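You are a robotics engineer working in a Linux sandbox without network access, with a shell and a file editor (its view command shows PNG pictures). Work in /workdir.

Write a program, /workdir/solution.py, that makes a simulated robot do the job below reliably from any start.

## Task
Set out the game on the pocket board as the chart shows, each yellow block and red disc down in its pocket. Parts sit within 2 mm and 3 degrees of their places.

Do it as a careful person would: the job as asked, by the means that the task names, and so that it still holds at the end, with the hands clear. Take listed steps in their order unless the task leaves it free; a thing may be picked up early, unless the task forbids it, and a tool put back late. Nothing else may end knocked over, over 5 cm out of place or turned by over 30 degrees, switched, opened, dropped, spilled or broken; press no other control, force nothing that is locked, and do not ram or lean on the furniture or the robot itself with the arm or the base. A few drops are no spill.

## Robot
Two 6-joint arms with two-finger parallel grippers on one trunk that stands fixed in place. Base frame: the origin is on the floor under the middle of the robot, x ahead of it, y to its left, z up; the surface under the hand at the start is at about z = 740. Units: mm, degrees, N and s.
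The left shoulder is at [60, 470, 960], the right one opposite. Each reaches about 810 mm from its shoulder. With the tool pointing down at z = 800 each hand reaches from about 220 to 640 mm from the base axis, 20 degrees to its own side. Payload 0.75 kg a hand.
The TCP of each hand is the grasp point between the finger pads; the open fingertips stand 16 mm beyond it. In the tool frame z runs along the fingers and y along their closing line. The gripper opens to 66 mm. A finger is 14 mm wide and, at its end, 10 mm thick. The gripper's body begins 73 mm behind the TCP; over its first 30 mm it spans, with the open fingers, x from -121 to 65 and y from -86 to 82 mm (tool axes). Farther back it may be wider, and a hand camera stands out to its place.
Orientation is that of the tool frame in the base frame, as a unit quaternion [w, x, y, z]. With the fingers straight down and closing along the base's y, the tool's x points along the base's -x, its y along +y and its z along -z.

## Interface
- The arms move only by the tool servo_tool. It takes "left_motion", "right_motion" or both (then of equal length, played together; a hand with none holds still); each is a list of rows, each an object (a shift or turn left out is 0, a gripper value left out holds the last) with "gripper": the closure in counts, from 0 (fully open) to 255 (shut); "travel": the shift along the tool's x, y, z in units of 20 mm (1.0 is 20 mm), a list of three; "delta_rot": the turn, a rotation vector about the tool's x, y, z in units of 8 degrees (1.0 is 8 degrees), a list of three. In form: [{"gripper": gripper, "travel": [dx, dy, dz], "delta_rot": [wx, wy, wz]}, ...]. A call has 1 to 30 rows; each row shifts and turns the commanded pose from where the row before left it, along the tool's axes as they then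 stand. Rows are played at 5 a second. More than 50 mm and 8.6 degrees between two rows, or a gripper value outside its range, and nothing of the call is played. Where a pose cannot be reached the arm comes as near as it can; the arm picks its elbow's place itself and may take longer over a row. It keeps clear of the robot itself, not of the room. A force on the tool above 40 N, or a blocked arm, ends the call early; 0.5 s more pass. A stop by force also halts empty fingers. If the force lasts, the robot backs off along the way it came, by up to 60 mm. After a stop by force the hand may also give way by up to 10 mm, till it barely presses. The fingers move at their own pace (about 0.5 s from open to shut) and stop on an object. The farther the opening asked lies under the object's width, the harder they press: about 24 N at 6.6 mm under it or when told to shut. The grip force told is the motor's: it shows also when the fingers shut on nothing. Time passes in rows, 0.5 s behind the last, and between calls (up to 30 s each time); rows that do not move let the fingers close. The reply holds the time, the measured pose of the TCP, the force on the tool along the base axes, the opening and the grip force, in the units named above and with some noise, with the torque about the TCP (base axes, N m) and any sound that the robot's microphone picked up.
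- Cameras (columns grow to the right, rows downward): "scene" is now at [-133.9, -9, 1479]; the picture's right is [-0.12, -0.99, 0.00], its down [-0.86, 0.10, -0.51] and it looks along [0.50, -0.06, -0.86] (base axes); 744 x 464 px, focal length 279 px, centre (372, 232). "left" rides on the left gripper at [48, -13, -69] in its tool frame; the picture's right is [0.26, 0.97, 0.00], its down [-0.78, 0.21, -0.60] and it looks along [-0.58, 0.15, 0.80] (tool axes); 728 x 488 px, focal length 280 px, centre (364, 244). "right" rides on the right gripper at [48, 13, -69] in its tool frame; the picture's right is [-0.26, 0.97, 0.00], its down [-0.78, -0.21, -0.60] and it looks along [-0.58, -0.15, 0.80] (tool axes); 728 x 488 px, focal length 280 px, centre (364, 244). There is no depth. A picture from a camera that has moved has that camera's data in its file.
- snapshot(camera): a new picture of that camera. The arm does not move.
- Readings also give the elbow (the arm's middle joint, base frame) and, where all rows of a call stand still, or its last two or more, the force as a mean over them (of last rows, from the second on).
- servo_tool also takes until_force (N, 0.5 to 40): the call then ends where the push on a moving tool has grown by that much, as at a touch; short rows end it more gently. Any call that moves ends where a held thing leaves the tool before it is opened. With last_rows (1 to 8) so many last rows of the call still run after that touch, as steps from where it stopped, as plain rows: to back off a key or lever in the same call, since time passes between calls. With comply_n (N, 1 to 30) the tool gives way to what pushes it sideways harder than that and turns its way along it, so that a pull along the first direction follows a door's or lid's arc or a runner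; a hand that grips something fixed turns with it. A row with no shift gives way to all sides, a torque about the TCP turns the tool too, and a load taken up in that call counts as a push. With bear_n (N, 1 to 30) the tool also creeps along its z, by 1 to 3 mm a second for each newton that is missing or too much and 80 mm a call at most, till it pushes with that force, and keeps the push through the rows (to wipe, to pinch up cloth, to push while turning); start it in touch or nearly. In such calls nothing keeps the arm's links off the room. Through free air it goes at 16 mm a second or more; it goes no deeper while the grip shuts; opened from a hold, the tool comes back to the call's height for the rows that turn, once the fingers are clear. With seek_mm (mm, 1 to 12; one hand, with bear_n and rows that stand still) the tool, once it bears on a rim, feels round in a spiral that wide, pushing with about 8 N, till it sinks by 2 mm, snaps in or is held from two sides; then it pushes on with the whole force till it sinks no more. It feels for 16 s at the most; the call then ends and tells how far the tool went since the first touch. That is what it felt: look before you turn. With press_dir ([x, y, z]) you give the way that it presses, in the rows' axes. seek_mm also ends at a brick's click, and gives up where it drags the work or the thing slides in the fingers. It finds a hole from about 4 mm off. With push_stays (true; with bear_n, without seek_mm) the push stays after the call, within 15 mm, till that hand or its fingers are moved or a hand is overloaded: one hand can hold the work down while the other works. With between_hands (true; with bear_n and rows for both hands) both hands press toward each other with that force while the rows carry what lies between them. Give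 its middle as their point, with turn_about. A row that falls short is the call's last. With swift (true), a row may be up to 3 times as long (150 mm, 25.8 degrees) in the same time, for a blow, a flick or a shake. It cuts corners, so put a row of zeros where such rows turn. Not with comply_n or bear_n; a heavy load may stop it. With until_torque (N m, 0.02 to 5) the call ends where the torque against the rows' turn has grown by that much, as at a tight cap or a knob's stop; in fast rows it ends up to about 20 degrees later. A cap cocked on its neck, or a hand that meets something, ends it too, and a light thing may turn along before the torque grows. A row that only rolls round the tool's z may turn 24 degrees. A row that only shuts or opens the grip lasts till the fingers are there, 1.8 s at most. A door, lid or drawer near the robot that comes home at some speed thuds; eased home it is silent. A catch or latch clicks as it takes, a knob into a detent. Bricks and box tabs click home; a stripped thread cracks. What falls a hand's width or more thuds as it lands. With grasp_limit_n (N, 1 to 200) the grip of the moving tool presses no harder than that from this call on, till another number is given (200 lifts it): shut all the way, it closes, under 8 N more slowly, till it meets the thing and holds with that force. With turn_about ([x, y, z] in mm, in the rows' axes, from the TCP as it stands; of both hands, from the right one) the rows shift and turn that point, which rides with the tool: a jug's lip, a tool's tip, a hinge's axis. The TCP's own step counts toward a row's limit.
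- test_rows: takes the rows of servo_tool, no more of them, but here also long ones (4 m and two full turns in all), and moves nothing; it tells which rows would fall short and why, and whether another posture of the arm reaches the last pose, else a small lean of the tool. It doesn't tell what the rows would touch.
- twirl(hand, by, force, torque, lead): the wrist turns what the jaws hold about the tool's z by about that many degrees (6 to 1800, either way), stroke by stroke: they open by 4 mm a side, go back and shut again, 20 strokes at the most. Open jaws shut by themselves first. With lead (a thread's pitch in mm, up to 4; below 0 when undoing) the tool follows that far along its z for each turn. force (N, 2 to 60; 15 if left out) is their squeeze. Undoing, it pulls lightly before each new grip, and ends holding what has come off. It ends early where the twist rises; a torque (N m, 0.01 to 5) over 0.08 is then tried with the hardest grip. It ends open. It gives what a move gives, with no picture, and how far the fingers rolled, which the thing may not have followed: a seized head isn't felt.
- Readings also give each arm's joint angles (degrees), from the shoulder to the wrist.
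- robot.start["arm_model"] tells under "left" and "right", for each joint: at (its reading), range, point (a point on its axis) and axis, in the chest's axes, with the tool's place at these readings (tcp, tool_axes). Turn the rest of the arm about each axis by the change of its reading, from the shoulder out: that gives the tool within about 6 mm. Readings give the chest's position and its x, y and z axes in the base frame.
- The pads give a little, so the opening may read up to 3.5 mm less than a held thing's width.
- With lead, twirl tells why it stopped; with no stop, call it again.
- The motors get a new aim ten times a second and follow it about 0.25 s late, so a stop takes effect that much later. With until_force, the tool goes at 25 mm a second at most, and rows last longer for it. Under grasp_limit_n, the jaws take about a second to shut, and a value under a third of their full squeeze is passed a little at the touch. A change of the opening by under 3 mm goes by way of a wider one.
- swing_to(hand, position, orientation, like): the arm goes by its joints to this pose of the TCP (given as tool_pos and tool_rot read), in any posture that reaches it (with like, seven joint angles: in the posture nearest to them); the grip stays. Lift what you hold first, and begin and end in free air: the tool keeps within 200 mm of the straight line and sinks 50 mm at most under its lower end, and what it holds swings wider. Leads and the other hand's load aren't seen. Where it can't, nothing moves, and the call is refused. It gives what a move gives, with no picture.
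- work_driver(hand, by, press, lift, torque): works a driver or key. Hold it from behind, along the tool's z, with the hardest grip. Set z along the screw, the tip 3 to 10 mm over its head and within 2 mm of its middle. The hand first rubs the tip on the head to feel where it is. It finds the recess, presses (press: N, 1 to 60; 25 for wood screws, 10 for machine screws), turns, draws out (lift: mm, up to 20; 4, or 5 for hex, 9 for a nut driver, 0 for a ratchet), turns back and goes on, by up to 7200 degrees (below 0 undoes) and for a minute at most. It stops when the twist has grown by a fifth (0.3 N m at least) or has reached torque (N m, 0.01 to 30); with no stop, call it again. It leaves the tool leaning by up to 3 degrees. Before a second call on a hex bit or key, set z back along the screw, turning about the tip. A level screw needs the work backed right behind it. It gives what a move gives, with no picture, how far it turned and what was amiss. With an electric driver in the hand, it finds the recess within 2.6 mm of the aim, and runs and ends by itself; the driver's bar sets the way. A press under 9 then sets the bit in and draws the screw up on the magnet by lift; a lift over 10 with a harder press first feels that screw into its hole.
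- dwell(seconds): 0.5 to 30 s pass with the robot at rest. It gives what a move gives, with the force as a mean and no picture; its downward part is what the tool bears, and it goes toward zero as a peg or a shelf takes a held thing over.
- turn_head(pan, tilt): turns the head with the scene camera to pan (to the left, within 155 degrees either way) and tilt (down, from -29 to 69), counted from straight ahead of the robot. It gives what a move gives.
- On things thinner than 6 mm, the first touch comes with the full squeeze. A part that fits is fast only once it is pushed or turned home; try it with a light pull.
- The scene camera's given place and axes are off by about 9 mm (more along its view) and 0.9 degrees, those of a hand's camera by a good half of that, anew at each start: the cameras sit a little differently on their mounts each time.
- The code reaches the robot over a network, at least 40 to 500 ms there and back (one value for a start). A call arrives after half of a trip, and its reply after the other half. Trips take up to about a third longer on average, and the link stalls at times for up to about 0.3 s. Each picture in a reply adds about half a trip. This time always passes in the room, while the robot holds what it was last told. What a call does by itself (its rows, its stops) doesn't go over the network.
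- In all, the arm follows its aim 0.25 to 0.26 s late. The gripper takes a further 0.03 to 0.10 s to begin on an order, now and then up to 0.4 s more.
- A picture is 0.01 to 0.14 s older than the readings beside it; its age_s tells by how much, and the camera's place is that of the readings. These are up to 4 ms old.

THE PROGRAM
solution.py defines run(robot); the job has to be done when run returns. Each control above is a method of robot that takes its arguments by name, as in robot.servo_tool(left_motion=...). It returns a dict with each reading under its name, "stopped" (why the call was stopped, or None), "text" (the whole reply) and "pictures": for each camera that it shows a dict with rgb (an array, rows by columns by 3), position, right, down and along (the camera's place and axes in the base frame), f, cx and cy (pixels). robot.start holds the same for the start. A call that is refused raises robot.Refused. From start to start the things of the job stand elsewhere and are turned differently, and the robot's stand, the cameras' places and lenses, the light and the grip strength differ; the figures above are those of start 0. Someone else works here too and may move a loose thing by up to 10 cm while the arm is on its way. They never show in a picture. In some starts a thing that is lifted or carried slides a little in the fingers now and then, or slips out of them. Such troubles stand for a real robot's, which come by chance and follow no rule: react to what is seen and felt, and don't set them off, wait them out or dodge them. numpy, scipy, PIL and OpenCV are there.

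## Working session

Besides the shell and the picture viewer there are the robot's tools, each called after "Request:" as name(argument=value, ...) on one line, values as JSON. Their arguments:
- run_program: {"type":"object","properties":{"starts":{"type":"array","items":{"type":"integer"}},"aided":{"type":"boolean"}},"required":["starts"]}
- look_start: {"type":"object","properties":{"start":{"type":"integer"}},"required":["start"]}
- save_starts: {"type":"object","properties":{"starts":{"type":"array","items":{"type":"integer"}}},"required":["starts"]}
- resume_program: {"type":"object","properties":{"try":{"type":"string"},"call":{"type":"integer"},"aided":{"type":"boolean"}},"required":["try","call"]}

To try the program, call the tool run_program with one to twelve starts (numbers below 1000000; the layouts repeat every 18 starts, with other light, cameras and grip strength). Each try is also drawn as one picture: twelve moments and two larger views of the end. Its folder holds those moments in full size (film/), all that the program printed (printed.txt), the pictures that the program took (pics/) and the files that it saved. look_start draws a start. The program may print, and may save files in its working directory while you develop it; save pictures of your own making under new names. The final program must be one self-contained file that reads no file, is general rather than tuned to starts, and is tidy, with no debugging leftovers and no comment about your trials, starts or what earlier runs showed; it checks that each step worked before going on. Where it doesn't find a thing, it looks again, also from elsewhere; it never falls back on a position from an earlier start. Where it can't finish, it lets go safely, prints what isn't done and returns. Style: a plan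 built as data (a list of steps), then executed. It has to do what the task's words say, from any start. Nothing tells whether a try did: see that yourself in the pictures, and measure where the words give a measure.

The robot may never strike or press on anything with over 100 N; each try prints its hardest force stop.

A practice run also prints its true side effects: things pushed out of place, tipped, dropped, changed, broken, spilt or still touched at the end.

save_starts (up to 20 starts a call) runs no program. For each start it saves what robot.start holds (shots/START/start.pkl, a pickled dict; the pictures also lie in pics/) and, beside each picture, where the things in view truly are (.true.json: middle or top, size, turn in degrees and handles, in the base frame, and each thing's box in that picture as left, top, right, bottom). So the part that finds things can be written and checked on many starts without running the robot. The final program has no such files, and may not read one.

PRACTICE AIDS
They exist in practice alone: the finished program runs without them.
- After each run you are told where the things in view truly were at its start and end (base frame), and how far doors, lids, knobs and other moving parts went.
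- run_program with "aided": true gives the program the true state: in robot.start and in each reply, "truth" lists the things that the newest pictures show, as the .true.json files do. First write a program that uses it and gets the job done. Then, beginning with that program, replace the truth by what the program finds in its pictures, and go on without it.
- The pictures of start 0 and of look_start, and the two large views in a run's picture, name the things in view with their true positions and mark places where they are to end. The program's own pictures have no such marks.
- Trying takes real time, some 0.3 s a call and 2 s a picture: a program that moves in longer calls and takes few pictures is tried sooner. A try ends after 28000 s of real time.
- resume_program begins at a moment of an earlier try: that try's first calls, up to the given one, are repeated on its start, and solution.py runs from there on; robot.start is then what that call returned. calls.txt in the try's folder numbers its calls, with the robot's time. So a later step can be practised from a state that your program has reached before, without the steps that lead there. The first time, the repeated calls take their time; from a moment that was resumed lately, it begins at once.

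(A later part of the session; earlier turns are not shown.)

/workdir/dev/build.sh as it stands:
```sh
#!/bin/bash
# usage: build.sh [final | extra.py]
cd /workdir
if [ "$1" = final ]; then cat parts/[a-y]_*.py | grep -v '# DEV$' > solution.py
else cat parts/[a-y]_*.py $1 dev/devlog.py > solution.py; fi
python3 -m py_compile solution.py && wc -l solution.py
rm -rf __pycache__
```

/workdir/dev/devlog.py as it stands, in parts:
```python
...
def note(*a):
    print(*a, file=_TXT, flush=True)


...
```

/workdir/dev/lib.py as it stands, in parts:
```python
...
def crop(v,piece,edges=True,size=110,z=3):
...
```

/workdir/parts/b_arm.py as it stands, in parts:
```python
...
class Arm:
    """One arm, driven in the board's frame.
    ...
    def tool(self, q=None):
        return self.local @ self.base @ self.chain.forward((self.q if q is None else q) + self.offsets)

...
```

```bash
cd /workdir; dev/build.sh final; cd dev; python3 sm.py 030 | cut -c1-190
```

```text
1639 solution.py
== 030_start1021 gates [1, 5, 1, 2, 9, 5, 3, 2, 3] touches 3 merit min 1.42 confirm min 0.95 col min 0.68
   aside yellow [287.56  47.17  12.77] [np.float64(inf), np.float64(inf)]  @28 calibrate right
   locate yellow [   0.11 -171.82    0.14] tilt 0.9 yaw 151.3 n 1 col 1.00 share 0.87 match 1.00 handicap 0.00  @216 pick right yellow[  64.02 -147.53] [ 62. -62.]
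   TROUBLE 220 a yellow block has turned up in a new place  @216 pick right yellow[  64.02 -147.53] [ 62. -62.]
   aside yellow [287.56  47.17  12.77] [np.float64(inf), np.float64(inf)]  @224 survey
   aside yellow [287.56  47.17  12.77] [np.float64(inf), np.float64(inf)]  @461 survey
   aside yellow [287.56  47.17  12.77] [np.float64(inf), np.float64(inf)]  @461 survey
   aside yellow [287.56  47.17  12.77] [np.float64(inf), np.float64(inf)]  @462 survey
   aside yellow [287.56  47.17  12.77] [np.float64(inf), np.float64(inf)]  @507 survey
== 030_start2004 gates [1, 3, 2, 2, 5, 2, 2, 1, 7] touches 3 merit min 1.27 confirm min 0.88 col min 0.51
   aside yellow [308.51 -31.5   12.77] [np.float64(inf), np.float64(inf)]  @29 calibrate right
   aside yellow [308.51 -31.5   12.77] [np.float64(inf), np.float64(inf)]  @379 survey
   aside yellow [308.51 -31.5   12.77] [np.float64(inf), np.float64(inf)]  @379 survey
   aside yellow [308.51 -31.5   12.77] [np.float64(inf), np.float64(inf)]  @380 survey
   aside yellow [308.51 -31.5   12.77] [np.float64(inf), np.float64(inf)]  @455 survey
```

```bash
cd /workdir; awk 'length>120{print FNR": "length}' solution.py; grep -nE 'note\(|keep\(|MOVES|_Robot|DEV|open\(|truth|pickle|_PH' solution.py; cp solution.py dev/old/final_031.py; diff dev/old/final_026.py solution.py | grep -c '^[<>]'
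```

```text
38
```

Request:
run_program(starts=[3006,3007,3008,3009,3010,3011,3012,3013,3014])

```text
start 3006: the program ran to its end; ended at 1007 s after 452 calls; force stops 0; side effects: none; picture: runs/031_start3006/film.png
truly, at the start (base frame, mm): glued block middle [458.0, -332.0, 759.0], turned -166.0 degrees; thick disc middle [388.0, -244.0, 746.0], turned 50.0 degrees; glued block middle [381.0, 162.0, 759.0], turned 63.0 degrees; glued block middle [487.0, -113.0, 759.0], turned 36.0 degrees; thick disc middle [230.0, -310.0, 746.0], turned 17.0 degrees; thick disc middle [477.0, 95.0, 746.0], turned -68.0 degrees; thick disc middle [301.0, 117.0, 746.0], turned 173.0 degrees; glued block middle [309.0, -227.0, 759.0], turned 87.0 degrees; glued block middle [396.0, 43.0, 759.0], turned -17.0 degrees; yellow plug middle [381.0, 335.0, 746.0], turned -90.0 degrees; yellow lead middle [271.0, 365.0, 743.0]; yellow plug middle [381.0, 395.0, 746.0], turned -90.0 degrees; game chart middle [646.0, -115.0, 786.0], turned -88.0 degrees
truly, at the end (base frame, mm): glued block middle [389.0, -162.0, 763.0], turned 180.0 degrees; thick disc middle [388.0, -100.0, 755.0], turned 66.0 degrees; glued block middle [327.0, -39.0, 763.0], turned 0.0 degrees; glued block middle [265.0, -101.0, 763.0], turned 90.0 degrees; thick disc middle [327.0, -162.0, 755.0], turned 33.0 degrees; thick disc middle [327.0, -101.0, 755.0], turned -83.0 degrees; thick disc middle [265.0, -38.0, 755.0], turned 159.0 degrees; glued block middle [265.0, -161.0, 763.0], turned 180.0 degrees; glued block middle [389.0, -37.0, 763.0], turned -90.0 degrees; yellow lead middle [271.0, 365.0, 743.0]; yellow plug middle [381.0, 395.0, 746.0], turned -90.0 degrees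; yellow plug middle [381.0, 335.0, 746.0], turned -90.0 degrees
The game is set out.

start 3007: the program ran to its end; ended at 1046 s after 472 calls; force stops 0; side effects: none; picture: runs/031_start3007/film.png
truly, at the start (base frame, mm): glued block middle [483.0, -41.0, 759.0], turned -29.0 degrees; thick disc middle [307.0, -271.0, 746.0], turned 86.0 degrees; glued block middle [480.0, -167.0, 759.0], turned -15.0 degrees; glued block middle [523.0, -331.0, 759.0], turned -176.0 degrees; thick disc middle [409.0, -279.0, 746.0], turned 102.0 degrees; thick disc middle [393.0, 205.0, 746.0], turned 156.0 degrees; thick disc middle [279.0, 175.0, 746.0], turned 45.0 degrees; glued block middle [456.0, 43.0, 759.0], turned -66.0 degrees; glued block middle [392.0, 87.0, 759.0], turned -100.0 degrees; yellow plug middle [381.0, 335.0, 746.0], turned -90.0 degrees; yellow lead middle [271.0, 365.0, 743.0]; yellow plug middle [381.0, 395.0, 746.0], turned -90.0 degrees; game chart middle [645.0, -141.0, 786.0], turned -92.0 degrees
truly, at the end (base frame, mm): glued block middle [265.0, -100.0, 763.0], turned 90.0 degrees; thick disc middle [327.0, -162.0, 755.0], turned 101.0 degrees; glued block middle [389.0, -161.0, 763.0], turned 0.0 degrees; glued block middle [265.0, -161.0, 763.0], turned 90.0 degrees; thick disc middle [389.0, -99.0, 755.0], turned 116.0 degrees; thick disc middle [327.0, -100.0, 755.0], turned 115.0 degrees; thick disc middle [264.0, -38.0, 755.0], turned 30.0 degrees; glued block middle [389.0, -38.0, 763.0], turned -90.0 degrees; glued block middle [327.0, -38.0, 763.0], turned -180.0 degrees; yellow lead middle [271.0, 365.0, 743.0]; yellow plug middle [381.0, 395.0, 746.0], turned -90.0 degrees; yellow plug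 middle [381.0, 335.0, 746.0], turned -90.0 degrees
The game is set out.

start 3008: the program ran to its end; ended at 917 s after 410 calls; force stops 0; side effects: none; picture: runs/031_start3008/film.png
truly, at the start (base frame, mm): glued block middle [490.0, -256.0, 759.0], turned -117.0 degrees; thick disc middle [408.0, -234.0, 746.0], turned -124.0 degrees; glued block middle [497.0, -189.0, 759.0], turned -109.0 degrees; glued block middle [372.0, 212.0, 759.0], turned -101.0 degrees; thick disc middle [585.0, -284.0, 746.0], turned -14.0 degrees; thick disc middle [389.0, 32.0, 746.0], turned 119.0 degrees; thick disc middle [467.0, -16.0, 746.0], turned -1.0 degrees; glued block middle [470.0, 52.0, 759.0], turned -126.0 degrees; glued block middle [464.0, -101.0, 759.0], turned 170.0 degrees; game chart middle [653.0, -83.0, 786.0], turned -88.0 degrees; yellow plug middle [381.0, 335.0, 746.0], turned -90.0 degrees
truly, at the end (base frame, mm): glued block middle [265.0, -162.0, 763.0], turned 90.0 degrees; thick disc middle [327.0, -162.0, 755.0], turned -108.0 degrees; glued block middle [389.0, -162.0, 763.0], turned -90.0 degrees; glued block middle [327.0, -37.0, 763.0], turned 180.0 degrees; thick disc middle [328.0, -100.0, 755.0], turned 31.0 degrees; thick disc middle [265.0, -38.0, 755.0], turned 74.0 degrees; thick disc middle [389.0, -101.0, 755.0], turned -1.0 degrees; glued block middle [389.0, -38.0, 763.0], turned 180.0 degrees; glued block middle [264.0, -101.0, 763.0], turned 180.0 degrees; yellow lead middle [271.0, 365.0, 743.0]; yellow plug middle [381.0, 395.0, 746.0], turned -90.0 degrees; yellow plug middle [381.0, 335.0, 746.0], turned -90.0 degrees
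The game is set out.

start 3009: the program ran to its end; ended at 920 s after 370 calls; force stops 0; side effects: none; picture: runs/031_start3009/film.png
truly, at the start (base frame, mm): glued block middle [355.0, -398.0, 759.0], turned -33.0 degrees; thick disc middle [446.0, -328.0, 746.0], turned -126.0 degrees; glued block middle [366.0, -301.0, 759.0], turned 81.0 degrees; glued block middle [542.0, -371.0, 759.0], turned -175.0 degrees; thick disc middle [270.0, -320.0, 746.0], turned -170.0 degrees; thick disc middle [539.0, 71.0, 746.0], turned -126.0 degrees; thick disc middle [296.0, 140.0, 746.0], turned 79.0 degrees; glued block middle [287.0, 53.0, 759.0], turned -171.0 degrees; glued block middle [402.0, 7.0, 759.0], turned 50.0 degrees; yellow plug middle [381.0, 285.0, 746.0], turned -90.0 degrees; yellow lead middle [271.0, 315.0, 743.0]; game chart middle [638.0, -152.0, 786.0], turned -92.0 degrees; yellow plug middle [381.0, 345.0, 746.0], turned -90.0 degrees
truly, at the end (base frame, mm): glued block middle [355.0, -398.0, 759.0], turned -33.0 degrees; thick disc middle [446.0, -328.0, 746.0], turned -126.0 degrees; glued block middle [366.0, -301.0, 759.0], turned 81.0 degrees; glued block middle [542.0, -371.0, 759.0], turned -175.0 degrees; thick disc middle [270.0, -320.0, 746.0], turned -170.0 degrees; thick disc middle [539.0, 71.0, 746.0], turned -126.0 degrees; thick disc middle [296.0, 140.0, 746.0], turned 79.0 degrees; glued block middle [287.0, 53.0, 759.0], turned -171.0 degrees; glued block middle [402.0, 7.0, 759.0], turned 50.0 degrees; yellow plug middle [381.0, 345.0, 746.0], turned -90.0 degrees; yellow lead middle [271.0, 315.0, 743.0]; yellow plug middle [381.0, 285.0, 746.0], turned -90.0 degrees
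not follow its command.
Looking again: the right arm does not follow its command.
Looking again: the right arm does not follow its command.
Looking again: the right arm does not follow its command.
Looking again: the right arm does not follow its command.
Looking again: the right arm does not follow its command.
Looking again: the right arm does not follow its command.
Looking again: the right arm does not follow its command.
Looking again: the right arm does not follow its command.
Looking again: the right arm does not follow its command.
Looking again: the right arm does not follow its command.
Looking again: the right arm does not follow its command.
Looking again: the right arm does not follow its command.
Looking again: the right arm does not follow its command.
Looking again: the right arm does not follow its command.
Looking again: the right arm does not follow its command.
Looking again: the right arm does not follow its command.
Looking again: the right arm does not follow its command.
Looking again: the right arm does not follow its command.
Looking again: the right arm does not follow its command.
Looking again: the right arm does not follow its command.
Looking again: the right arm does not follow its command.
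Looking again: the right arm does not follow its command.
Looking again: the right arm does not follow its command.
Looking again: the right arm does not follow its command.
Looking again: the right arm does not follow its command.
Looking again: the right arm does not follow its command.
Looking again: the right arm does not follow its command.
Looking again: the right arm does not follow its command.
Looking again: the right arm does not follow its command.
Looking again: the right arm does not follow its command.
Looking again: the right arm does not follow its command.
Looking again: the right arm does not follow its command.
Looking again: the right arm does not follow its command.
Looking again: the right arm does not follow its command.
Looking again: the right arm does not follow its command.
Looking again: the right arm does not follow its command.
Looking again: the right arm does not follow its command.
Not done: yellow block in the near row, right; yellow block in the near row, middle; red disc in the near row, left; red disc in the middle row, right; red disc in the middle row, middle; yellow block in the middle row, left; yellow block in the far row, right; red disc in the far row, middle; yellow block in the far row, left.

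start 3010: the program ran to its end; ended at 1078 s after 471 calls; force stops 0; side effects: none; picture: runs/031_start3010/film.png
truly, at the start (base frame, mm): glued block middle [582.0, -83.0, 759.0], turned 83.0 degrees; thick disc middle [602.0, -339.0, 746.0], turned -125.0 degrees; glued block middle [474.0, -334.0, 759.0], turned 35.0 degrees; glued block middle [473.0, 201.0, 759.0], turned 78.0 degrees; thick disc middle [424.0, -229.0, 746.0], turned -174.0 degrees; thick disc middle [522.0, -247.0, 746.0], turned 16.0 degrees; thick disc middle [346.0, 121.0, 746.0], turned 153.0 degrees; glued block middle [686.0, 76.0, 759.0], turned 37.0 degrees; glued block middle [578.0, 25.0, 759.0], turned 36.0 degrees; yellow lead middle [371.0, 365.0, 743.0]; yellow plug middle [481.0, 335.0, 746.0], turned -90.0 degrees; yellow plug middle [481.0, 395.0, 746.0], turned -90.0 degrees
truly, at the end (base frame, mm): glued block middle [489.0, -162.0, 763.0], turned 90.0 degrees; thick disc middle [488.0, -100.0, 755.0], turned -95.0 degrees; glued block middle [365.0, -162.0, 763.0], turned 90.0 degrees; glued block middle [427.0, -38.0, 763.0], turned 0.0 degrees; thick disc middle [427.0, -162.0, 755.0], turned -174.0 degrees; thick disc middle [427.0, -100.0, 755.0], turned 13.0 degrees; thick disc middle [365.0, -39.0, 755.0], turned 138.0 degrees; glued block middle [488.0, -38.0, 763.0], turned 0.0 degrees; glued block middle [365.0, -100.0, 763.0], turned 0.0 degrees; yellow lead middle [371.0, 365.0, 743.0]; yellow plug middle [481.0, 395.0, 746.0], turned -90.0 degrees; yellow plug middle [481.0, 335.0, 746.0], turned -90.0 degrees
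The game is set out.

start 3011: the program ran to its end; ended at 1110 s after 455 calls; force stops 0; side effects: none; picture: runs/031_start3011/film.png
truly, at the start (base frame, mm): glued block middle [283.0, -198.0, 759.0], turned 34.0 degrees; thick disc middle [510.0, -249.0, 746.0], turned 17.0 degrees; glued block middle [525.0, -5.0, 759.0], turned 108.0 degrees; glued block middle [433.0, 135.0, 759.0], turned 30.0 degrees; thick disc middle [268.0, -269.0, 746.0], turned -173.0 degrees; thick disc middle [583.0, 180.0, 746.0], turned -80.0 degrees; thick disc middle [331.0, 124.0, 746.0], turned 31.0 degrees; glued block middle [517.0, 76.0, 759.0], turned -102.0 degrees; glued block middle [326.0, 238.0, 759.0], turned -150.0 degrees; yellow plug middle [431.0, 385.0, 746.0], turned -90.0 degrees; yellow lead middle [321.0, 415.0, 743.0]; yellow plug middle [431.0, 445.0, 746.0], turned -90.0 degrees; game chart middle [703.0, -55.0, 786.0], turned -90.0 degrees
truly, at the end (base frame, mm): glued block middle [316.0, -113.0, 763.0], turned 90.0 degrees; thick disc middle [439.0, -49.0, 755.0], turned 32.0 degrees; glued block middle [439.0, -112.0, 763.0], turned 90.0 degrees; glued block middle [377.0, 12.0, 763.0], turned 0.0 degrees; thick disc middle [377.0, -111.0, 755.0], turned -158.0 degrees; thick disc middle [377.0, -50.0, 755.0], turned -113.0 degrees; thick disc middle [315.0, 13.0, 755.0], turned 20.0 degrees; glued block middle [439.0, 12.0, 763.0], turned 180.0 degrees; glued block middle [315.0, -50.0, 763.0], turned -90.0 degrees; yellow lead middle [321.0, 415.0, 743.0]; yellow plug middle [431.0, 385.0, 746.0], turned -90.0 degrees; yellow plug middle [431.0, 445.0, 746.0], turned -90.0 degrees
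The game is set out.

start 3012: the program ran to its end; ended at 1435 s after 555 calls; force stops 0; side effects: none; picture: runs/031_start3012/film.png
truly, at the start (base frame, mm): glued block middle [327.0, -206.0, 759.0], turned -131.0 degrees; thick disc middle [458.0, -189.0, 746.0], turned -171.0 degrees; glued block middle [586.0, -98.0, 759.0], turned 13.0 degrees; glued block middle [555.0, 320.0, 759.0], turned 22.0 degrees; thick disc middle [558.0, -10.0, 746.0], turned -135.0 degrees; thick disc middle [452.0, 260.0, 746.0], turned -178.0 degrees; thick disc middle [379.0, 143.0, 746.0], turned 38.0 degrees; glued block middle [499.0, 158.0, 759.0], turned 40.0 degrees; glued block middle [610.0, 208.0, 759.0], turned 170.0 degrees; yellow lead middle [371.0, 465.0, 743.0]; yellow plug middle [481.0, 435.0, 746.0], turned -90.0 degrees
truly, at the end (base frame, mm): glued block middle [366.0, -62.0, 763.0], turned -90.0 degrees; thick disc middle [428.0, -62.0, 755.0], turned -153.0 degrees; glued block middle [489.0, -62.0, 763.0], turned 0.0 degrees; glued block middle [366.0, 0.0, 763.0], turned 0.0 degrees; thick disc middle [489.0, -1.0, 755.0], turned -147.0 degrees; thick disc middle [427.0, -1.0, 755.0], turned 153.0 degrees; thick disc middle [365.0, 62.0, 755.0], turned 23.0 degrees; glued block middle [427.0, 62.0, 763.0], turned 1.0 degrees; glued block middle [488.0, 62.0, 763.0], turned -180.0 degrees; yellow lead middle [371.0, 465.0, 743.0]; yellow plug middle [481.0, 435.0, 746.0], turned -90.0 degrees; yellow plug middle [481.0, 495.0, 746.0], turned -90.0 degrees
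Looking again: the fingers did not close well on a red disc.
Looking again: the right arm was stopped: stopped in row 9 (right hand): the held thing left the tool; the commanded pose is now the measured one.
Looking again: a yellow block is not where it was.
The game is set out.

start 3013: the program ran to its end; ended at 1023 s after 457 calls; force stops 0; side effects: none; picture: runs/031_start3013/film.png
truly, at the start (base frame, mm): glued block middle [413.0, -250.0, 759.0], turned -2.0 degrees; thick disc middle [626.0, -257.0, 746.0], turned 12.0 degrees; glued block middle [535.0, -88.0, 759.0], turned 154.0 degrees; glued block middle [524.0, 16.0, 759.0], turned 172.0 degrees; thick disc middle [298.0, -251.0, 746.0], turned 119.0 degrees; thick disc middle [523.0, 154.0, 746.0], turned 49.0 degrees; thick disc middle [337.0, 129.0, 746.0], turned -173.0 degrees; glued block middle [376.0, 197.0, 759.0], turned -54.0 degrees; glued block middle [427.0, 134.0, 759.0], turned 46.0 degrees; game chart middle [694.0, -9.0, 786.0], turned -92.0 degrees
truly, at the end (base frame, mm): glued block middle [315.0, -112.0, 763.0], turned 0.0 degrees; thick disc middle [439.0, -50.0, 755.0], turned 42.0 degrees; glued block middle [440.0, -112.0, 763.0], turned 90.0 degrees; glued block middle [440.0, 12.0, 763.0], turned -180.0 degrees; thick disc middle [378.0, -112.0, 755.0], turned 134.0 degrees; thick disc middle [377.0, -51.0, 755.0], turned 19.0 degrees; thick disc middle [315.0, 12.0, 755.0], turned 172.0 degrees; glued block middle [315.0, -50.0, 763.0], turned -89.0 degrees; glued block middle [377.0, 12.0, 763.0], turned 0.0 degrees; yellow lead middle [321.0, 415.0, 743.0]; yellow plug middle [431.0, 385.0, 746.0], turned -90.0 degrees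; yellow plug middle [431.0, 445.0, 746.0], turned -90.0 degrees
The game is set out.

start 3014: the program ran to its end; ended at 1080 s after 423 calls; force stops 0; side effects: none; picture: runs/031_start3014/film.png
truly, at the start (base frame, mm): glued block middle [528.0, -147.0, 759.0], turned 62.0 degrees; thick disc middle [424.0, -274.0, 746.0], turned -95.0 degrees; glued block middle [518.0, -29.0, 759.0], turned -151.0 degrees; glued block middle [469.0, -205.0, 759.0], turned 79.0 degrees; thick disc middle [263.0, -231.0, 746.0], turned 63.0 degrees; thick disc middle [601.0, 89.0, 746.0], turned -42.0 degrees; thick disc middle [399.0, 125.0, 746.0], turned 163.0 degrees; glued block middle [532.0, 57.0, 759.0], turned 85.0 degrees; glued block middle [465.0, 214.0, 759.0], turned 137.0 degrees; yellow plug middle [431.0, 385.0, 746.0], turned -90.0 degrees; yellow lead middle [321.0, 415.0, 743.0]; yellow plug middle [431.0, 445.0, 746.0], turned -90.0 degrees; game chart middle [687.0, -140.0, 786.0], turned -93.0 degrees
truly, at the end (base frame, mm): glued block middle [439.0, -112.0, 763.0], turned 91.0 degrees; thick disc middle [377.0, -112.0, 755.0], turned -80.0 degrees; glued block middle [315.0, -50.0, 763.0], turned -180.0 degrees; glued block middle [315.0, -113.0, 763.0], turned 90.0 degrees; thick disc middle [377.0, -49.0, 755.0], turned 18.0 degrees; thick disc middle [439.0, -50.0, 755.0], turned -72.0 degrees; thick disc middle [314.0, 11.0, 755.0], turned 148.0 degrees; glued block middle [439.0, 12.0, 763.0], turned -1.0 degrees; glued block middle [377.0, 12.0, 763.0], turned 1.0 degrees; yellow lead middle [321.0, 415.0, 743.0]; yellow plug middle [431.0, 385.0, 746.0], turned -90.0 degrees; yellow plug middle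 [431.0, 445.0, 746.0], turned -90.0 degrees
The game is set out.
```

```bash
cd /workdir/runs/031_start3009; sort printed.txt | uniq -c | cut -c1-120; sed -n 1,62p calls.txt | awk '{printf "%s:%s:%s ",$1,$2,substr($4,1,5)}'; echo; ls pics | grep png | head -30 | tr '\n' ' '; python3 -c "
from PIL import Image
im=Image.open('film.png').crop((0,0,1280,600)); im.save('/tmp/p.png')"
```

```text
     40 Looking again: the right arm does not follow its command.
      1 Not done: yellow block in the near row, right; yellow block in the near row, middle; red disc in the near row, l
1:1.3:servo 2:2.7:servo 3:3.6:swing 4:5.0:servo 5:6.4:servo 6:7.4:swing 7:11.8:servo 8:13.6:servo 9:15.0:turn_ 10:15.3:snaps 11:17.1:snaps 12:22.1:servo 13:22.3:snaps 14:29.6:servo 15:30.8:servo 16:31.1:snaps 17:37.3:servo 18:37.6:snaps 19:41.9:servo 20:42.1:snaps 21:49.5:servo 22:56.3:servo 23:60.4:servo 24:60.7:snaps 25:68.0:servo 26:74.8:servo 27:75.0:snaps 28:81.9:servo 29:85.5:servo 30:85.8:snaps 31:93.1:servo 32:95.3:servo 33:96.7:servo 34:98.0:servo 35:99.1:swing 36:105.9:servo 37:107.8:servo 38:108.1:snaps 39:111.9:servo 40:112.2:snaps 41:119.4:servo 42:121.5:servo 43:122.8:servo 44:124.2:servo 45:125.3:swing 46:132.1:servo 47:134.0:servo 48:134.3:snaps 49:138.1:servo 50:138.4:snaps 51:145.6:servo 52:148.8:servo 53:149.0:snaps 54:154.8:servo 55:156.2:servo 56:157.6:servo 57:158.6:swing 58:165.5:servo 59:168.9:servo 60:169.1:snaps 61:173.7:servo 62:173.9:snaps 
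000_left.png 000_right.png 000_scene.png 012_scene.png 013_scene.png 016_left.png 020_left.png 023_left.png 025_left.png 031_left.png 036_left.png 040_right.png 051_scene.png 053_right.png 063_scene.png 065_right.png 069_right.png 078_scene.png 080_right.png 087_scene.png 089_right.png 096_scene.png 098_right.png 105_scene.png 107_right.png 114_scene.png 116_right.png 123_scene.png 125_right.png 132_scene.png 
```

View /tmp/p.png

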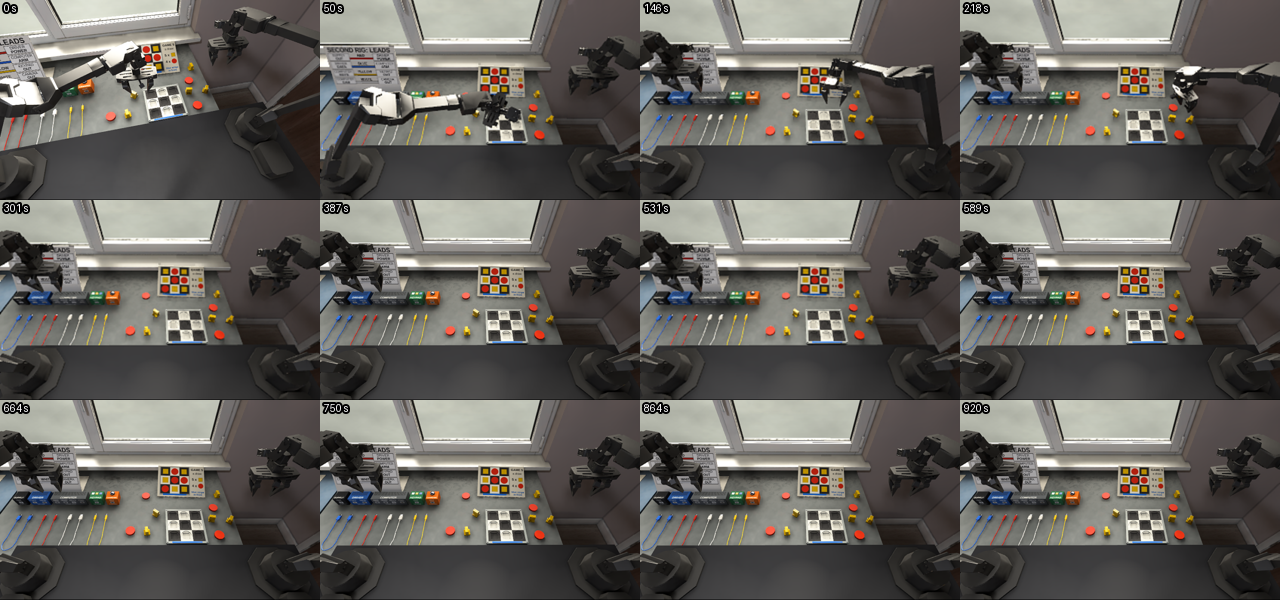

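```bash
cd /workdir; cat > dev/few.py <<'E'

ROUNDS = 3
_play = Arm.play
def _follow_note(self, path, free=True, _f=Arm.follow):
    try:
        _f(self, path, free)
    except Trouble:
        note("lag", self.side, "goal", np.degrees(path[-1]), "aim", np.degrees(self.aim), "at", np.degrees(self.q), "drift", np.degrees(self.drift), self.tool()[:3, 3], self.force)
        note(self.robot.last["text"].replace("\n", " | ")[:900])
        raise
Arm.follow = _follow_note
E
dev/build.sh dev/few.py
```

```text
1731 solution.py
```

Request:
run_program(starts=[3009], aided=true)

```text
start 3009: the program ran to its end; ended at 178 s after 62 calls; force stops 0; side effects: none; picture: runs/032_start3009/film.png
truly, at the start (base frame, mm): glued block middle [355.0, -398.0, 759.0], turned -33.0 degrees; thick disc middle [446.0, -328.0, 746.0], turned -126.0 degrees; glued block middle [366.0, -301.0, 759.0], turned 81.0 degrees; glued block middle [542.0, -371.0, 759.0], turned -175.0 degrees; thick disc middle [270.0, -320.0, 746.0], turned -170.0 degrees; thick disc middle [539.0, 71.0, 746.0], turned -126.0 degrees; thick disc middle [296.0, 140.0, 746.0], turned 79.0 degrees; glued block middle [287.0, 53.0, 759.0], turned -171.0 degrees; glued block middle [402.0, 7.0, 759.0], turned 50.0 degrees; yellow plug middle [381.0, 285.0, 746.0], turned -90.0 degrees; yellow lead middle [271.0, 315.0, 743.0]; game chart middle [638.0, -152.0, 786.0], turned -92.0 degrees; yellow plug middle [381.0, 345.0, 746.0], turned -90.0 degrees
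truly, at the end (base frame, mm): glued block middle [355.0, -398.0, 759.0], turned -33.0 degrees; thick disc middle [446.0, -328.0, 746.0], turned -126.0 degrees; glued block middle [366.0, -301.0, 759.0], turned 81.0 degrees; glued block middle [542.0, -371.0, 759.0], turned -175.0 degrees; thick disc middle [270.0, -320.0, 746.0], turned -170.0 degrees; thick disc middle [539.0, 71.0, 746.0], turned -126.0 degrees; thick disc middle [296.0, 140.0, 746.0], turned 79.0 degrees; glued block middle [287.0, 53.0, 759.0], turned -171.0 degrees; glued block middle [402.0, 7.0, 759.0], turned 50.0 degrees; yellow plug middle [381.0, 345.0, 746.0], turned -90.0 degrees; yellow lead middle [271.0, 315.0, 743.0]; yellow plug middle [381.0, 285.0, 746.0], turned -90.0 degrees
Looking again: the right arm does not follow its command.
Looking again: the right arm does not follow its command.
Looking again: the right arm does not follow its command.
Not done: yellow block in the near row, right; yellow block in the near row, middle; red disc in the near row, left; red disc in the middle row, right; red disc in the middle row, middle; yellow block in the middle row, left; yellow block in the far row, right; red disc in the far row, middle; yellow block in the far row, left.
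```

```bash
cd /workdir; cp dev/old/final_031.py solution.py; grep -vE '^(truth|survey|board|locate)' runs/032_start3009/notes.txt | cut -c1-900 | sed -n 1,24p
```

```text
-- 8 find_board_and_chart
scene 0.9185246 [ 323.49 -134.25  740.      0.      0.      0.27] ('yyrrryyry', array([310.88,  37.92,   0.  ,   0.  ,   0.  ,  -2.46]))
-- 10 survey
-- 11 calibrate left
sight left 0.85 530 523 [  0.36 -11.06  -5.19   0.5    0.82   1.32]
sight left 0.84 545 545 [-0.9  -3.44 -0.88  0.    0.72 -1.13]
sight left 0.85 422 422 [ 3.17  2.06 -0.06  0.42 -0.18  0.13]
sight left 0.88 480 480 [ 0.1  -0.5   0.19  0.08 -0.22 -0.03]
sight left 0.86 418 418 [ 0.32  0.19 -0.03 -0.1  -0.15 -0.05]
sight left 0.92 542 542 [ 0.45  0.22  0.33  0.03 -0.05  0.  ]
-- 28 calibrate right
sight right 0.85 507 507 [  4.42 -23.08   3.68  -0.73  -0.9    1.93]
sight right 0.82 505 499 [ 8.97  6.49  6.33 -1.1   4.78  0.28]
lag right goal [  14.51    7.65  141.08   70.71   51.46 -136.34] aim [  14.42    4.63  143.77   70.69   49.21 -135.96] at [  14.09    8.76  141.5    69.63   51.14 -136.49] drift [ 0.19 -3.43  2.64  0.32 -1.94  0.16] [  -8.24 -124.64   98.1 ] [ 3.4  1.  -1.7]
time_s: 103.7 | left_tool_pos: [304.0, 400.6, 1055.8] | left_tool_rot: [-0.004, -0.019, 1.0, 0.007] | left_force: [-0.2, -0.7, 0.9] | left_ft_torque: [-0.03, -0.05, 0.02] | left_gripper_width: 66.0 | left_finger_force: 0.1 | left_joint angles: [16.3, -19.5, 0.0, 110.9, -0.6, 89.3, 18.4] | left_elbow: [18.7, 484.0, 1263.5] | right_tool_pos: [312.9, -257.8, 841.9] | right_tool_rot: [-0.258, 0.667, -0.633, -0.296] | right_force: [3.4, 1.0, -1.7] | right_ft_torque: [0.02, 0.03, 0.07] | right_gripper_width: 65.8 | right_finger_force: 0.1 | right_joint angles: [14.4, 12.8, 0.0, 137.0, 70.7, 49.1, -136.6] | right_elbow: [182.8, -438.6, 1235.8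] | right joints allow a turn about the tool's z of: [310.0, -40.0] | chest position: [-0.1, 0.1, 960.1] | chest axes: [[1.0, 0.0, 0.0], [0.0, 1.0, 0.0], [0.0, 0.0, 1.0]] | head pan, tilt: [0.0, 50.0]
TROUBLE 35 the right arm does not follow its command
-- 40 survey
-- 41 calibrate right
sight right 0.86 492 488 [ 0.11  0.16  0.41 -0.01 -0.01 -0.04]
lag right goal [  26.8    57.41   43.49   30.    116.59 -136.81] aim [  26.57   54.72   45.74   30.09  114.33 -137.03] at [  26.87   58.83   39.97   30.15  117.63 -135.9 ] drift [-0.04 -3.36  3.71 -0.19 -2.44 -0.38] [118.77 -31.45 109.3 ] [-5.9 -3.1 -0.1]
time_s: 130.4 | left_tool_pos: [303.7, 401.0, 1056.8] | left_tool_rot: [-0.002, -0.019, 1.0, 0.006] | left_force: [-0.1, -0.8, 0.2] | left_ft_torque: [-0.02, 0.01, 0.0] | left_gripper_width: 66.0 | left_finger_force: 0.0 | left_joint angles: [16.3, -19.7, 0.0, 110.8, -0.6, 89.4, 18.5] | left_elbow: [16.6, 483.8, 1265.5] | right_tool_pos: [444.4, -175.6, 849.7] | right_tool_rot: [-0.038, 0.914, -0.106, -0.389] | right_force: [-5.9, -3.1, -0.1] | right_ft_torque: [-0.01, -0.09, -0.08] | right_gripper_width: 65.8 | right_finger_force: 0.1 | right_joint angles: [26.7, 62.2, 0.0, 39.0, 29.7, 114.4, -136.6] | right_elbow: [321.5, -334.1, 1045.8] | right joints allow a turn about the tool's z of: [310.0, -30.0] | chest position: [-0.1, 0.1, 960.1] | chest axes: [[1.0, 0.0, 0.0], [0.0, 1.0, 0.0], [0.0, 0.0, 1.0]] | head pan, tilt: [0.0, 50.0]
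TROUBLE 45 the right arm does not follow its command
-- 50 survey
-- 51 calibrate right
```

```bash
cd /workdir; ls; wc -l parts/*.py; cat parts/b_arm.py
```

```text
dev
parts
pics
runs
shots
show.py
solution.py
start0
   91 parts/a_geometry.py
  171 parts/b_arm.py
  191 parts/c_shapes.py
  203 parts/d_view.py
  112 parts/e_calib.py
  206 parts/f_pieces.py
  300 parts/g_table.py
  389 parts/h_job.py
 1663 total


# ---------------------------------------------------------------- arms

class Chain:
    """Kinematics of an arm: waist, shoulder, elbow, forearm roll, wrist pitch, wrist roll."""

    JOINTS = [0, 1, 3, 4, 5, 6]

    def __init__(self, start, side):
        model = start["arm_model"][side]
        shoulder, elbow, wrist = np.array(model["point"])[[1, 3, 5]]
        self.side = side
        self.shoulder = shoulder + np.round(start["chest position"])
        self.upper, self.fore, self.hand = norm(elbow - shoulder), norm(wrist - elbow), norm(model["tcp"] - wrist)
        self.kink = np.arccos((elbow - shoulder)[2] / self.upper) - np.radians(model["at"][1])
        mirror = np.sign(model["axis"][0][2])
        self.signs = np.array([mirror, 1, 1, mirror, 1, mirror])
        self.low, self.high = np.radians(model["range"])[self.JOINTS].T
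        self.low[2] = self.kink + np.radians(14)
        self.low[3], self.high[3], self.low[4] = np.radians([-85, 85, 7])

    def forward(self, q):
        q = np.moveaxis(q, -1, 0)
        return (shift(*self.shoulder) @ turn(2, q[0]) @ turn(1, q[1] + self.kink) @ shift(z=self.upper)
                @ turn(1, q[2] - self.kink) @ shift(z=self.fore)
                @ turn(2, q[3]) @ turn(1, q[4]) @ turn(2, q[5]) @ shift(z=self.hand))

    def inverse(self, pose):
        x, y, z = np.moveaxis(pose[..., :3, 3] - self.hand * pose[..., :3, 2] - self.shoulder, -1, 0)
        a, b = self.upper, self.fore
        waist = np.arctan2(y, x)
        bend = np.arccos(np.clip((x * x + y * y + z * z - a * a - b * b) / (2 * a * b), -1, 1))
        upper = np.arctan2(np.hypot(x, y), z) - np.arctan2(b * np.sin(bend), a + b * np.cos(bend))
        m = turn(1, -upper - bend) @ turn(2, -waist) @ pose
        return np.stack([waist, upper - self.kink, bend + self.kink, np.arctan2(m[..., 1, 2], m[..., 0, 2]),
                         np.arccos(np.clip(m[..., 2, 2], -1, 1)), np.arctan2(m[..., 2, 1], -m[..., 2, 0])], -1)

    def margin(self, q):
        """Degrees that are left to the nearest joint limit."""
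        return np.degrees(np.minimum(q - self.low, self.high - q).min(-1))

    def radius(self, q):
        return self.upper * np.sin(q[1] + self.kink) + self.fore * np.sin(q[1] + q[2])

    def measured(self, reply):
        """Joint angles that agree best with both the joint readings and the tool's pose reading."""
        q = np.radians(reply[self.side + "_joint angles"])[self.JOINTS] * self.signs
        read = shift(*reply[self.side + "_tool_pos"])
        read[:3, :3] = Rotation.from_quat(np.roll(reply[self.side + "_tool_rot"], -1)).as_matrix()
        errors = to_six(inv(read) @ self.forward(q + 1e-4 * np.eye(7, 6))) / spread(0.08, 0.045)
        slopes = np.vstack([(errors[:6] - errors[6]).T / 1e-4, np.eye(6) / np.radians(0.04)])
        return q - np.linalg.lstsq(slopes, np.r_[errors[6], np.zeros(6)], rcond=None)[0]


class Arm:
    """One arm, driven in the board's frame.

    The joints sag, and they stick until the command leads them by some tenths of a degree. That lead is added to
    every command, and what is left over after a free move is learnt.
    """

    SAG = np.radians([[0, -0.6, 0.3, 0, -0.365, 0], [0, -1.95, 1.9, 0, -1.03, 0]])
    FRICTION = np.radians([[0.17, 0.75, 0.35, 0.2, 0.22, 0.3], [0.3, 0.9, 0, 0, 0, 0]])

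    def __init__(self, robot, side):
        self.robot, self.side = robot, side
        self.chain = Chain(robot.start, side)
        self.read(robot.start)
        self.aim = self.q.copy()
        self.drift = np.zeros(6)
        self.closure = 0
        self.base = shift(z=-TABLE_HEIGHT)
        self.offsets = np.zeros(6)
        self.local = np.eye(4)

    def read(self, reply):
        self.q = self.chain.measured(reply)
        self.readings = reply[self.side + "_joint angles"]
        self.opening = reply[self.side + "_gripper_width"]
        self.force = np.array(reply[self.side + "_force"])
        return reply

    def tool(self, q=None):
        return self.local @ self.base @ self.chain.forward((self.q if q is None else q) + self.offsets)

    def joints(self, pose):
        return self.chain.inverse(inv(self.local @ self.base) @ pose) - self.offsets

    def margin(self, pose):
        return self.chain.margin(self.joints(pose))

    def lead(self, q, way):
        terms = np.array([1, self.chain.radius(q) / 500 - 1])
        return terms @ self.SAG + self.drift + way * np.maximum(terms @ self.FRICTION, 0.5 * self.FRICTION[0])

    def play(self, aims):
        """Sends the command through these joint angles."""
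        rows = []
        for aim in aims:
            step = to_six(inv(self.chain.forward(self.aim)) @ self.chain.forward(aim))
            count = int(max(norm(step[:3]) / 40, np.degrees(norm(step[3:])) / 7.5)) + 1
            poses = self.chain.forward(np.linspace(self.aim, aim, count + 1))
            for step in to_six(inv(poses[:-1]) @ poses[1:]):
                rows.append({"gripper": self.closure, "travel": (step[:3] / 20).tolist(),
                             "delta_rot": (np.degrees(step[3:]) / 8).tolist()})
            self.aim = aim
        for first in range(0, len(rows), 30):
            reply = self.read(self.robot.servo_tool(**{self.side + "_motion": rows[first:first + 30]}))
            if reply["stopped"]:
                self.aim, self.drift = self.q.copy(), np.zeros(6)
                raise Trouble(f"the {self.side} arm was stopped: {reply['stopped']}")

    def follow(self, path, free=True):
        """Takes the joints through these angles. A joint that is to stay where it is keeps its command."""
        aims, last, way, stretch = [], self.q, np.zeros(6), np.zeros(6)
        for q in path:
            step = np.where(abs(q - last) > np.radians(0.05), q - last, 0)
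            stretch = np.where(step * way < 0, 0, stretch) + abs(step)
            way, last = np.where(step != 0, np.sign(step), way), last + step
            aims.append(np.where(way != 0, last + self.lead(q, way), self.aim))
        self.play(aims + aims[-1:])
        MOVES.append((self.side, free, self.aim, self.q, way, stretch, self.drift.copy(), path[-1]))  # DEV
        if free:
            lead = self.aim - self.q
            beyond = lead - np.clip(lead, self.lead(self.q, -1), self.lead(self.q, 1))
            self.drift += 0.5 * np.where(stretch > np.radians(0.4), lead - self.lead(self.q, way), beyond)
            if abs(self.drift).max() > np.radians(3):
                raise Trouble(f"the {self.side} arm does not follow its command")

    def line(self, start, goal, step):
        """Joint angles that take the tool along a straight line, easing in and out."""
        first, last = self.joints(start), self.joints(goal)
        count = int(max(norm(goal[:3, 3] - start[:3, 3]) / step, np.degrees(abs(last - first).max()) / 5.5) * 1.25) + 2
        share = np.linspace(0, 1, count + 1)[1:, None]
        share = 0.5 * share + 0.25 * (1 - np.cos(np.pi * share))
        plain = first + share * (last - first)
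        poses = self.tool(plain)
        poses[:, :3, 3] = start[:3, 3] + share * (goal[:3, 3] - start[:3, 3])
        path = self.joints(poses)
        usable = (self.chain.margin(path) > 0) & (abs(path - plain).max(1) < 1)
        return np.where(usable[:, None], path, plain)

    def move(self, goal, step=25.0, free=True):
        if self.margin(goal) < min(self.chain.margin(self.q), 0) - 3:
            raise Trouble(f"the {self.side} arm cannot reach a pose")
        self.follow(self.line(self.tool(), goal, step), free)

    def nudge(self, by):
        """Shifts the command alone, for small steps and for pushing against something."""
        end = self.aim + self.joints(shift(*by) @ self.tool()) - self.q
        self.play(np.linspace(self.aim, end, 4)[1:])

    def relax(self):
        """Takes the command back to where the arm stands, so that it pushes no more."""
        end = self.q + np.clip(self.aim - self.q, self.lead(self.q, -0.4), self.lead(self.q, 0.4))
        self.play(np.linspace(self.aim, end, 4)[1:])

    def reset_command(self):
        """Rows only shift the robot's command, and a stop shifts it unseen. This sets it to a known pose again."""
        aim = self.q + self.lead(self.q, 0) - self.drift
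        pose = self.chain.forward(aim)
        self.read(self.robot.swing_to(hand=self.side, position=pose[:3, 3].tolist(), like=list(self.readings),
                                      orientation=np.roll(Rotation.from_matrix(pose[:3, :3]).as_quat(), 1).tolist()))
        self.aim, self.drift = aim, np.zeros(6)

    def set_opening(self, width):
        closure = int(round(255 * np.clip(1 - width / FULL_OPENING, 0, 1)))
        if closure != self.closure:
            self.closure = closure
            self.play([self.aim] * 4)
```

```bash
cd /workdir; cat parts/a_geometry.py; cat dev/build.sh; cat dev/few.py; ls dev runs | head -150
```

```text
"""Sets out the game on the pocket board as the chart shows.

Everything is reckoned in the board's frame: the origin lies on the table under the board's middle, x points
away from the robot, z up. Lengths are in mm, angles in radians unless a name or a call says degrees.
"""
from dataclasses import dataclass, field, replace
from functools import cached_property
from itertools import product

import cv2
import numpy as np
from numpy.linalg import inv, norm
from scipy.ndimage import maximum_filter
from scipy.optimize import least_squares, linear_sum_assignment
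from scipy.spatial import ConvexHull
from scipy.spatial.transform import Rotation

TABLE_HEIGHT = 740.0
PITCH = 62.0
BOARD_HALF = 104.0
BOARD_TOP = 13.0
CELLS = list(product((-1, 0, 1), repeat=2))
ROWS = {-1: "near", 0: "middle", 1: "far"}
COLUMNS = {-1: "right", 0: "middle", 1: "left"}
FULL_OPENING = 66.0


class Trouble(Exception):
    """A step did not work out; the table has to be looked over again."""


# ---------------------------------------------------------------- poses

def turn(axis, angle):
    """Poses that turn about axis 0, 1 or 2; angle may be an array."""
    angle = np.asarray(angle, float)
    out = np.tile(np.eye(4), angle.shape + (1, 1))
    i, j = (axis + 1) % 3, (axis + 2) % 3
    out[..., i, i] = out[..., j, j] = np.cos(angle)
    out[..., j, i] = np.sin(angle)
    out[..., i, j] = -np.sin(angle)
    return out


def shift(x=0.0, y=0.0, z=0.0):
    out = np.eye(4)
    out[:3, 3] = x, y, z
    return out


def to_pose(six):
    """Pose from a shift and a rotation vector."""
    out = shift(*six[:3])
    out[:3, :3] = cv2.Rodrigues(np.asarray(six[3:6], float))[0]
    return out


def to_six(pose):
    return np.concatenate([pose[..., :3, 3], Rotation.from_matrix(pose[..., :3, :3]).as_rotvec()], -1)


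def apply(pose, points):
    return points @ np.swapaxes(pose[..., :3, :3], -1, -2) + (pose[..., None, :3, 3] if pose.ndim > 2 else pose[:3, 3])


def spread(mm, degrees):
    """Six standard deviations for a pose."""
    return np.concatenate([np.broadcast_to(mm, 3), np.radians(np.broadcast_to(degrees, 3))])


def yaw_of(pose):
    return np.arctan2(pose[1, 0] - pose[0, 1], pose[0, 0] + pose[1, 1])


def tilt_of(pose):
    return np.arccos(np.clip(pose[..., 2, 2], -1, 1))


def unit(vectors):
    return vectors / norm(vectors, axis=-1, keepdims=True)


def wrapped(angle, period):
    return (angle + period / 2) % period - period / 2


def camera_pose(picture):
    """The camera's pose in the base frame, as the robot gives it."""
    out = shift(*picture["position"])
    out[:3, :3] = Rotation.from_matrix(np.stack([picture[k] for k in ("right", "down", "along")], 1)).as_matrix()
    return out
#!/bin/bash
# usage: build.sh [final | extra.py]
cd /workdir
if [ "$1" = final ]; then cat parts/[a-y]_*.py | grep -v '# DEV$' > solution.py
else cat parts/[a-y]_*.py $1 dev/devlog.py > solution.py; fi
python3 -m py_compile solution.py && wc -l solution.py
rm -rf __pycache__

ROUNDS = 3
_play = Arm.play
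def _follow_note(self, path, free=True, _f=Arm.follow):
    try:
        _f(self, path, free)
    except Trouble:
        note("lag", self.side, "goal", np.degrees(path[-1]), "aim", np.degrees(self.aim), "at", np.degrees(self.q), "drift", np.degrees(self.drift), self.tool()[:3, 3], self.force)
        note(self.robot.last["text"].replace("\n", " | ")[:900])
        raise
Arm.follow = _follow_note
dev:
a1.py
a2.py
a3.py
a4.py
a5.py
a6.py
a7.py
a8.py
build.sh
cal6.pkl
cases.pkl
devlog.py
e2.pkl
e2.py
ed.py
eh.py
ev.pkl
ev.py
few.py
h1.py
inject.py
kin0.py
layouts.pkl
lib.py
mkset.py
mont.py
old
ortho.py
phantom.py
plot.py
probe_lib.py
r1.py
r2.py
r3.py
r4.py
r5.py
r6.py
r7.py
s2.py
sh.py
sm.py
store
t1.py
t10.py
t2.py
t3.py
t4.py
t5.py
t6.py
t7.py
t8.py
t9.py
top.pkl
u1.py
u2.py
u3.py
u4.py
u5.py
u6.py
u7.py
v0.py
w1.py
w2.py
w3.py
w4.py
w5.py
w6.py
x1.py
x2.py
x3.py
x4.py
y1.py
y10.py
y2.py
y3.py
y4.py
y5.py
y6.py
y7.py
y8.py
y9.py
z1.py
z2.py
z3.py
zoom.py

runs:
002_start10
003_start0
004_start0
005_start6
006_start10
006_start5
006_start6
007_start0
008_start0
009_start0
010_start0
011_start0
013_start0
014_start0
015_start0
016_start0
017_start0
018_start1
018_start4
018_start5
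018_start6
019_start1
019_start4
020_start5
020_start6
021_start110
021_start111
021_start115
021_start116
021_start117
021_start118
022_start111
023_start119
023_start120
023_start121
023_start122
024_start119
024_start121
024_start123
024_start124
025_start125
025_start126
025_start137
025_start138
025_start139
025_start140
026_start1009
026_start1010
026_start1011
026_start1012
026_start1013
026_start1014
026_start1015
026_start1016
026_start1017
026_start1018
026_start1023
026_start1024
027_start1014
027_start1015
028_start1008
028_start1019
```

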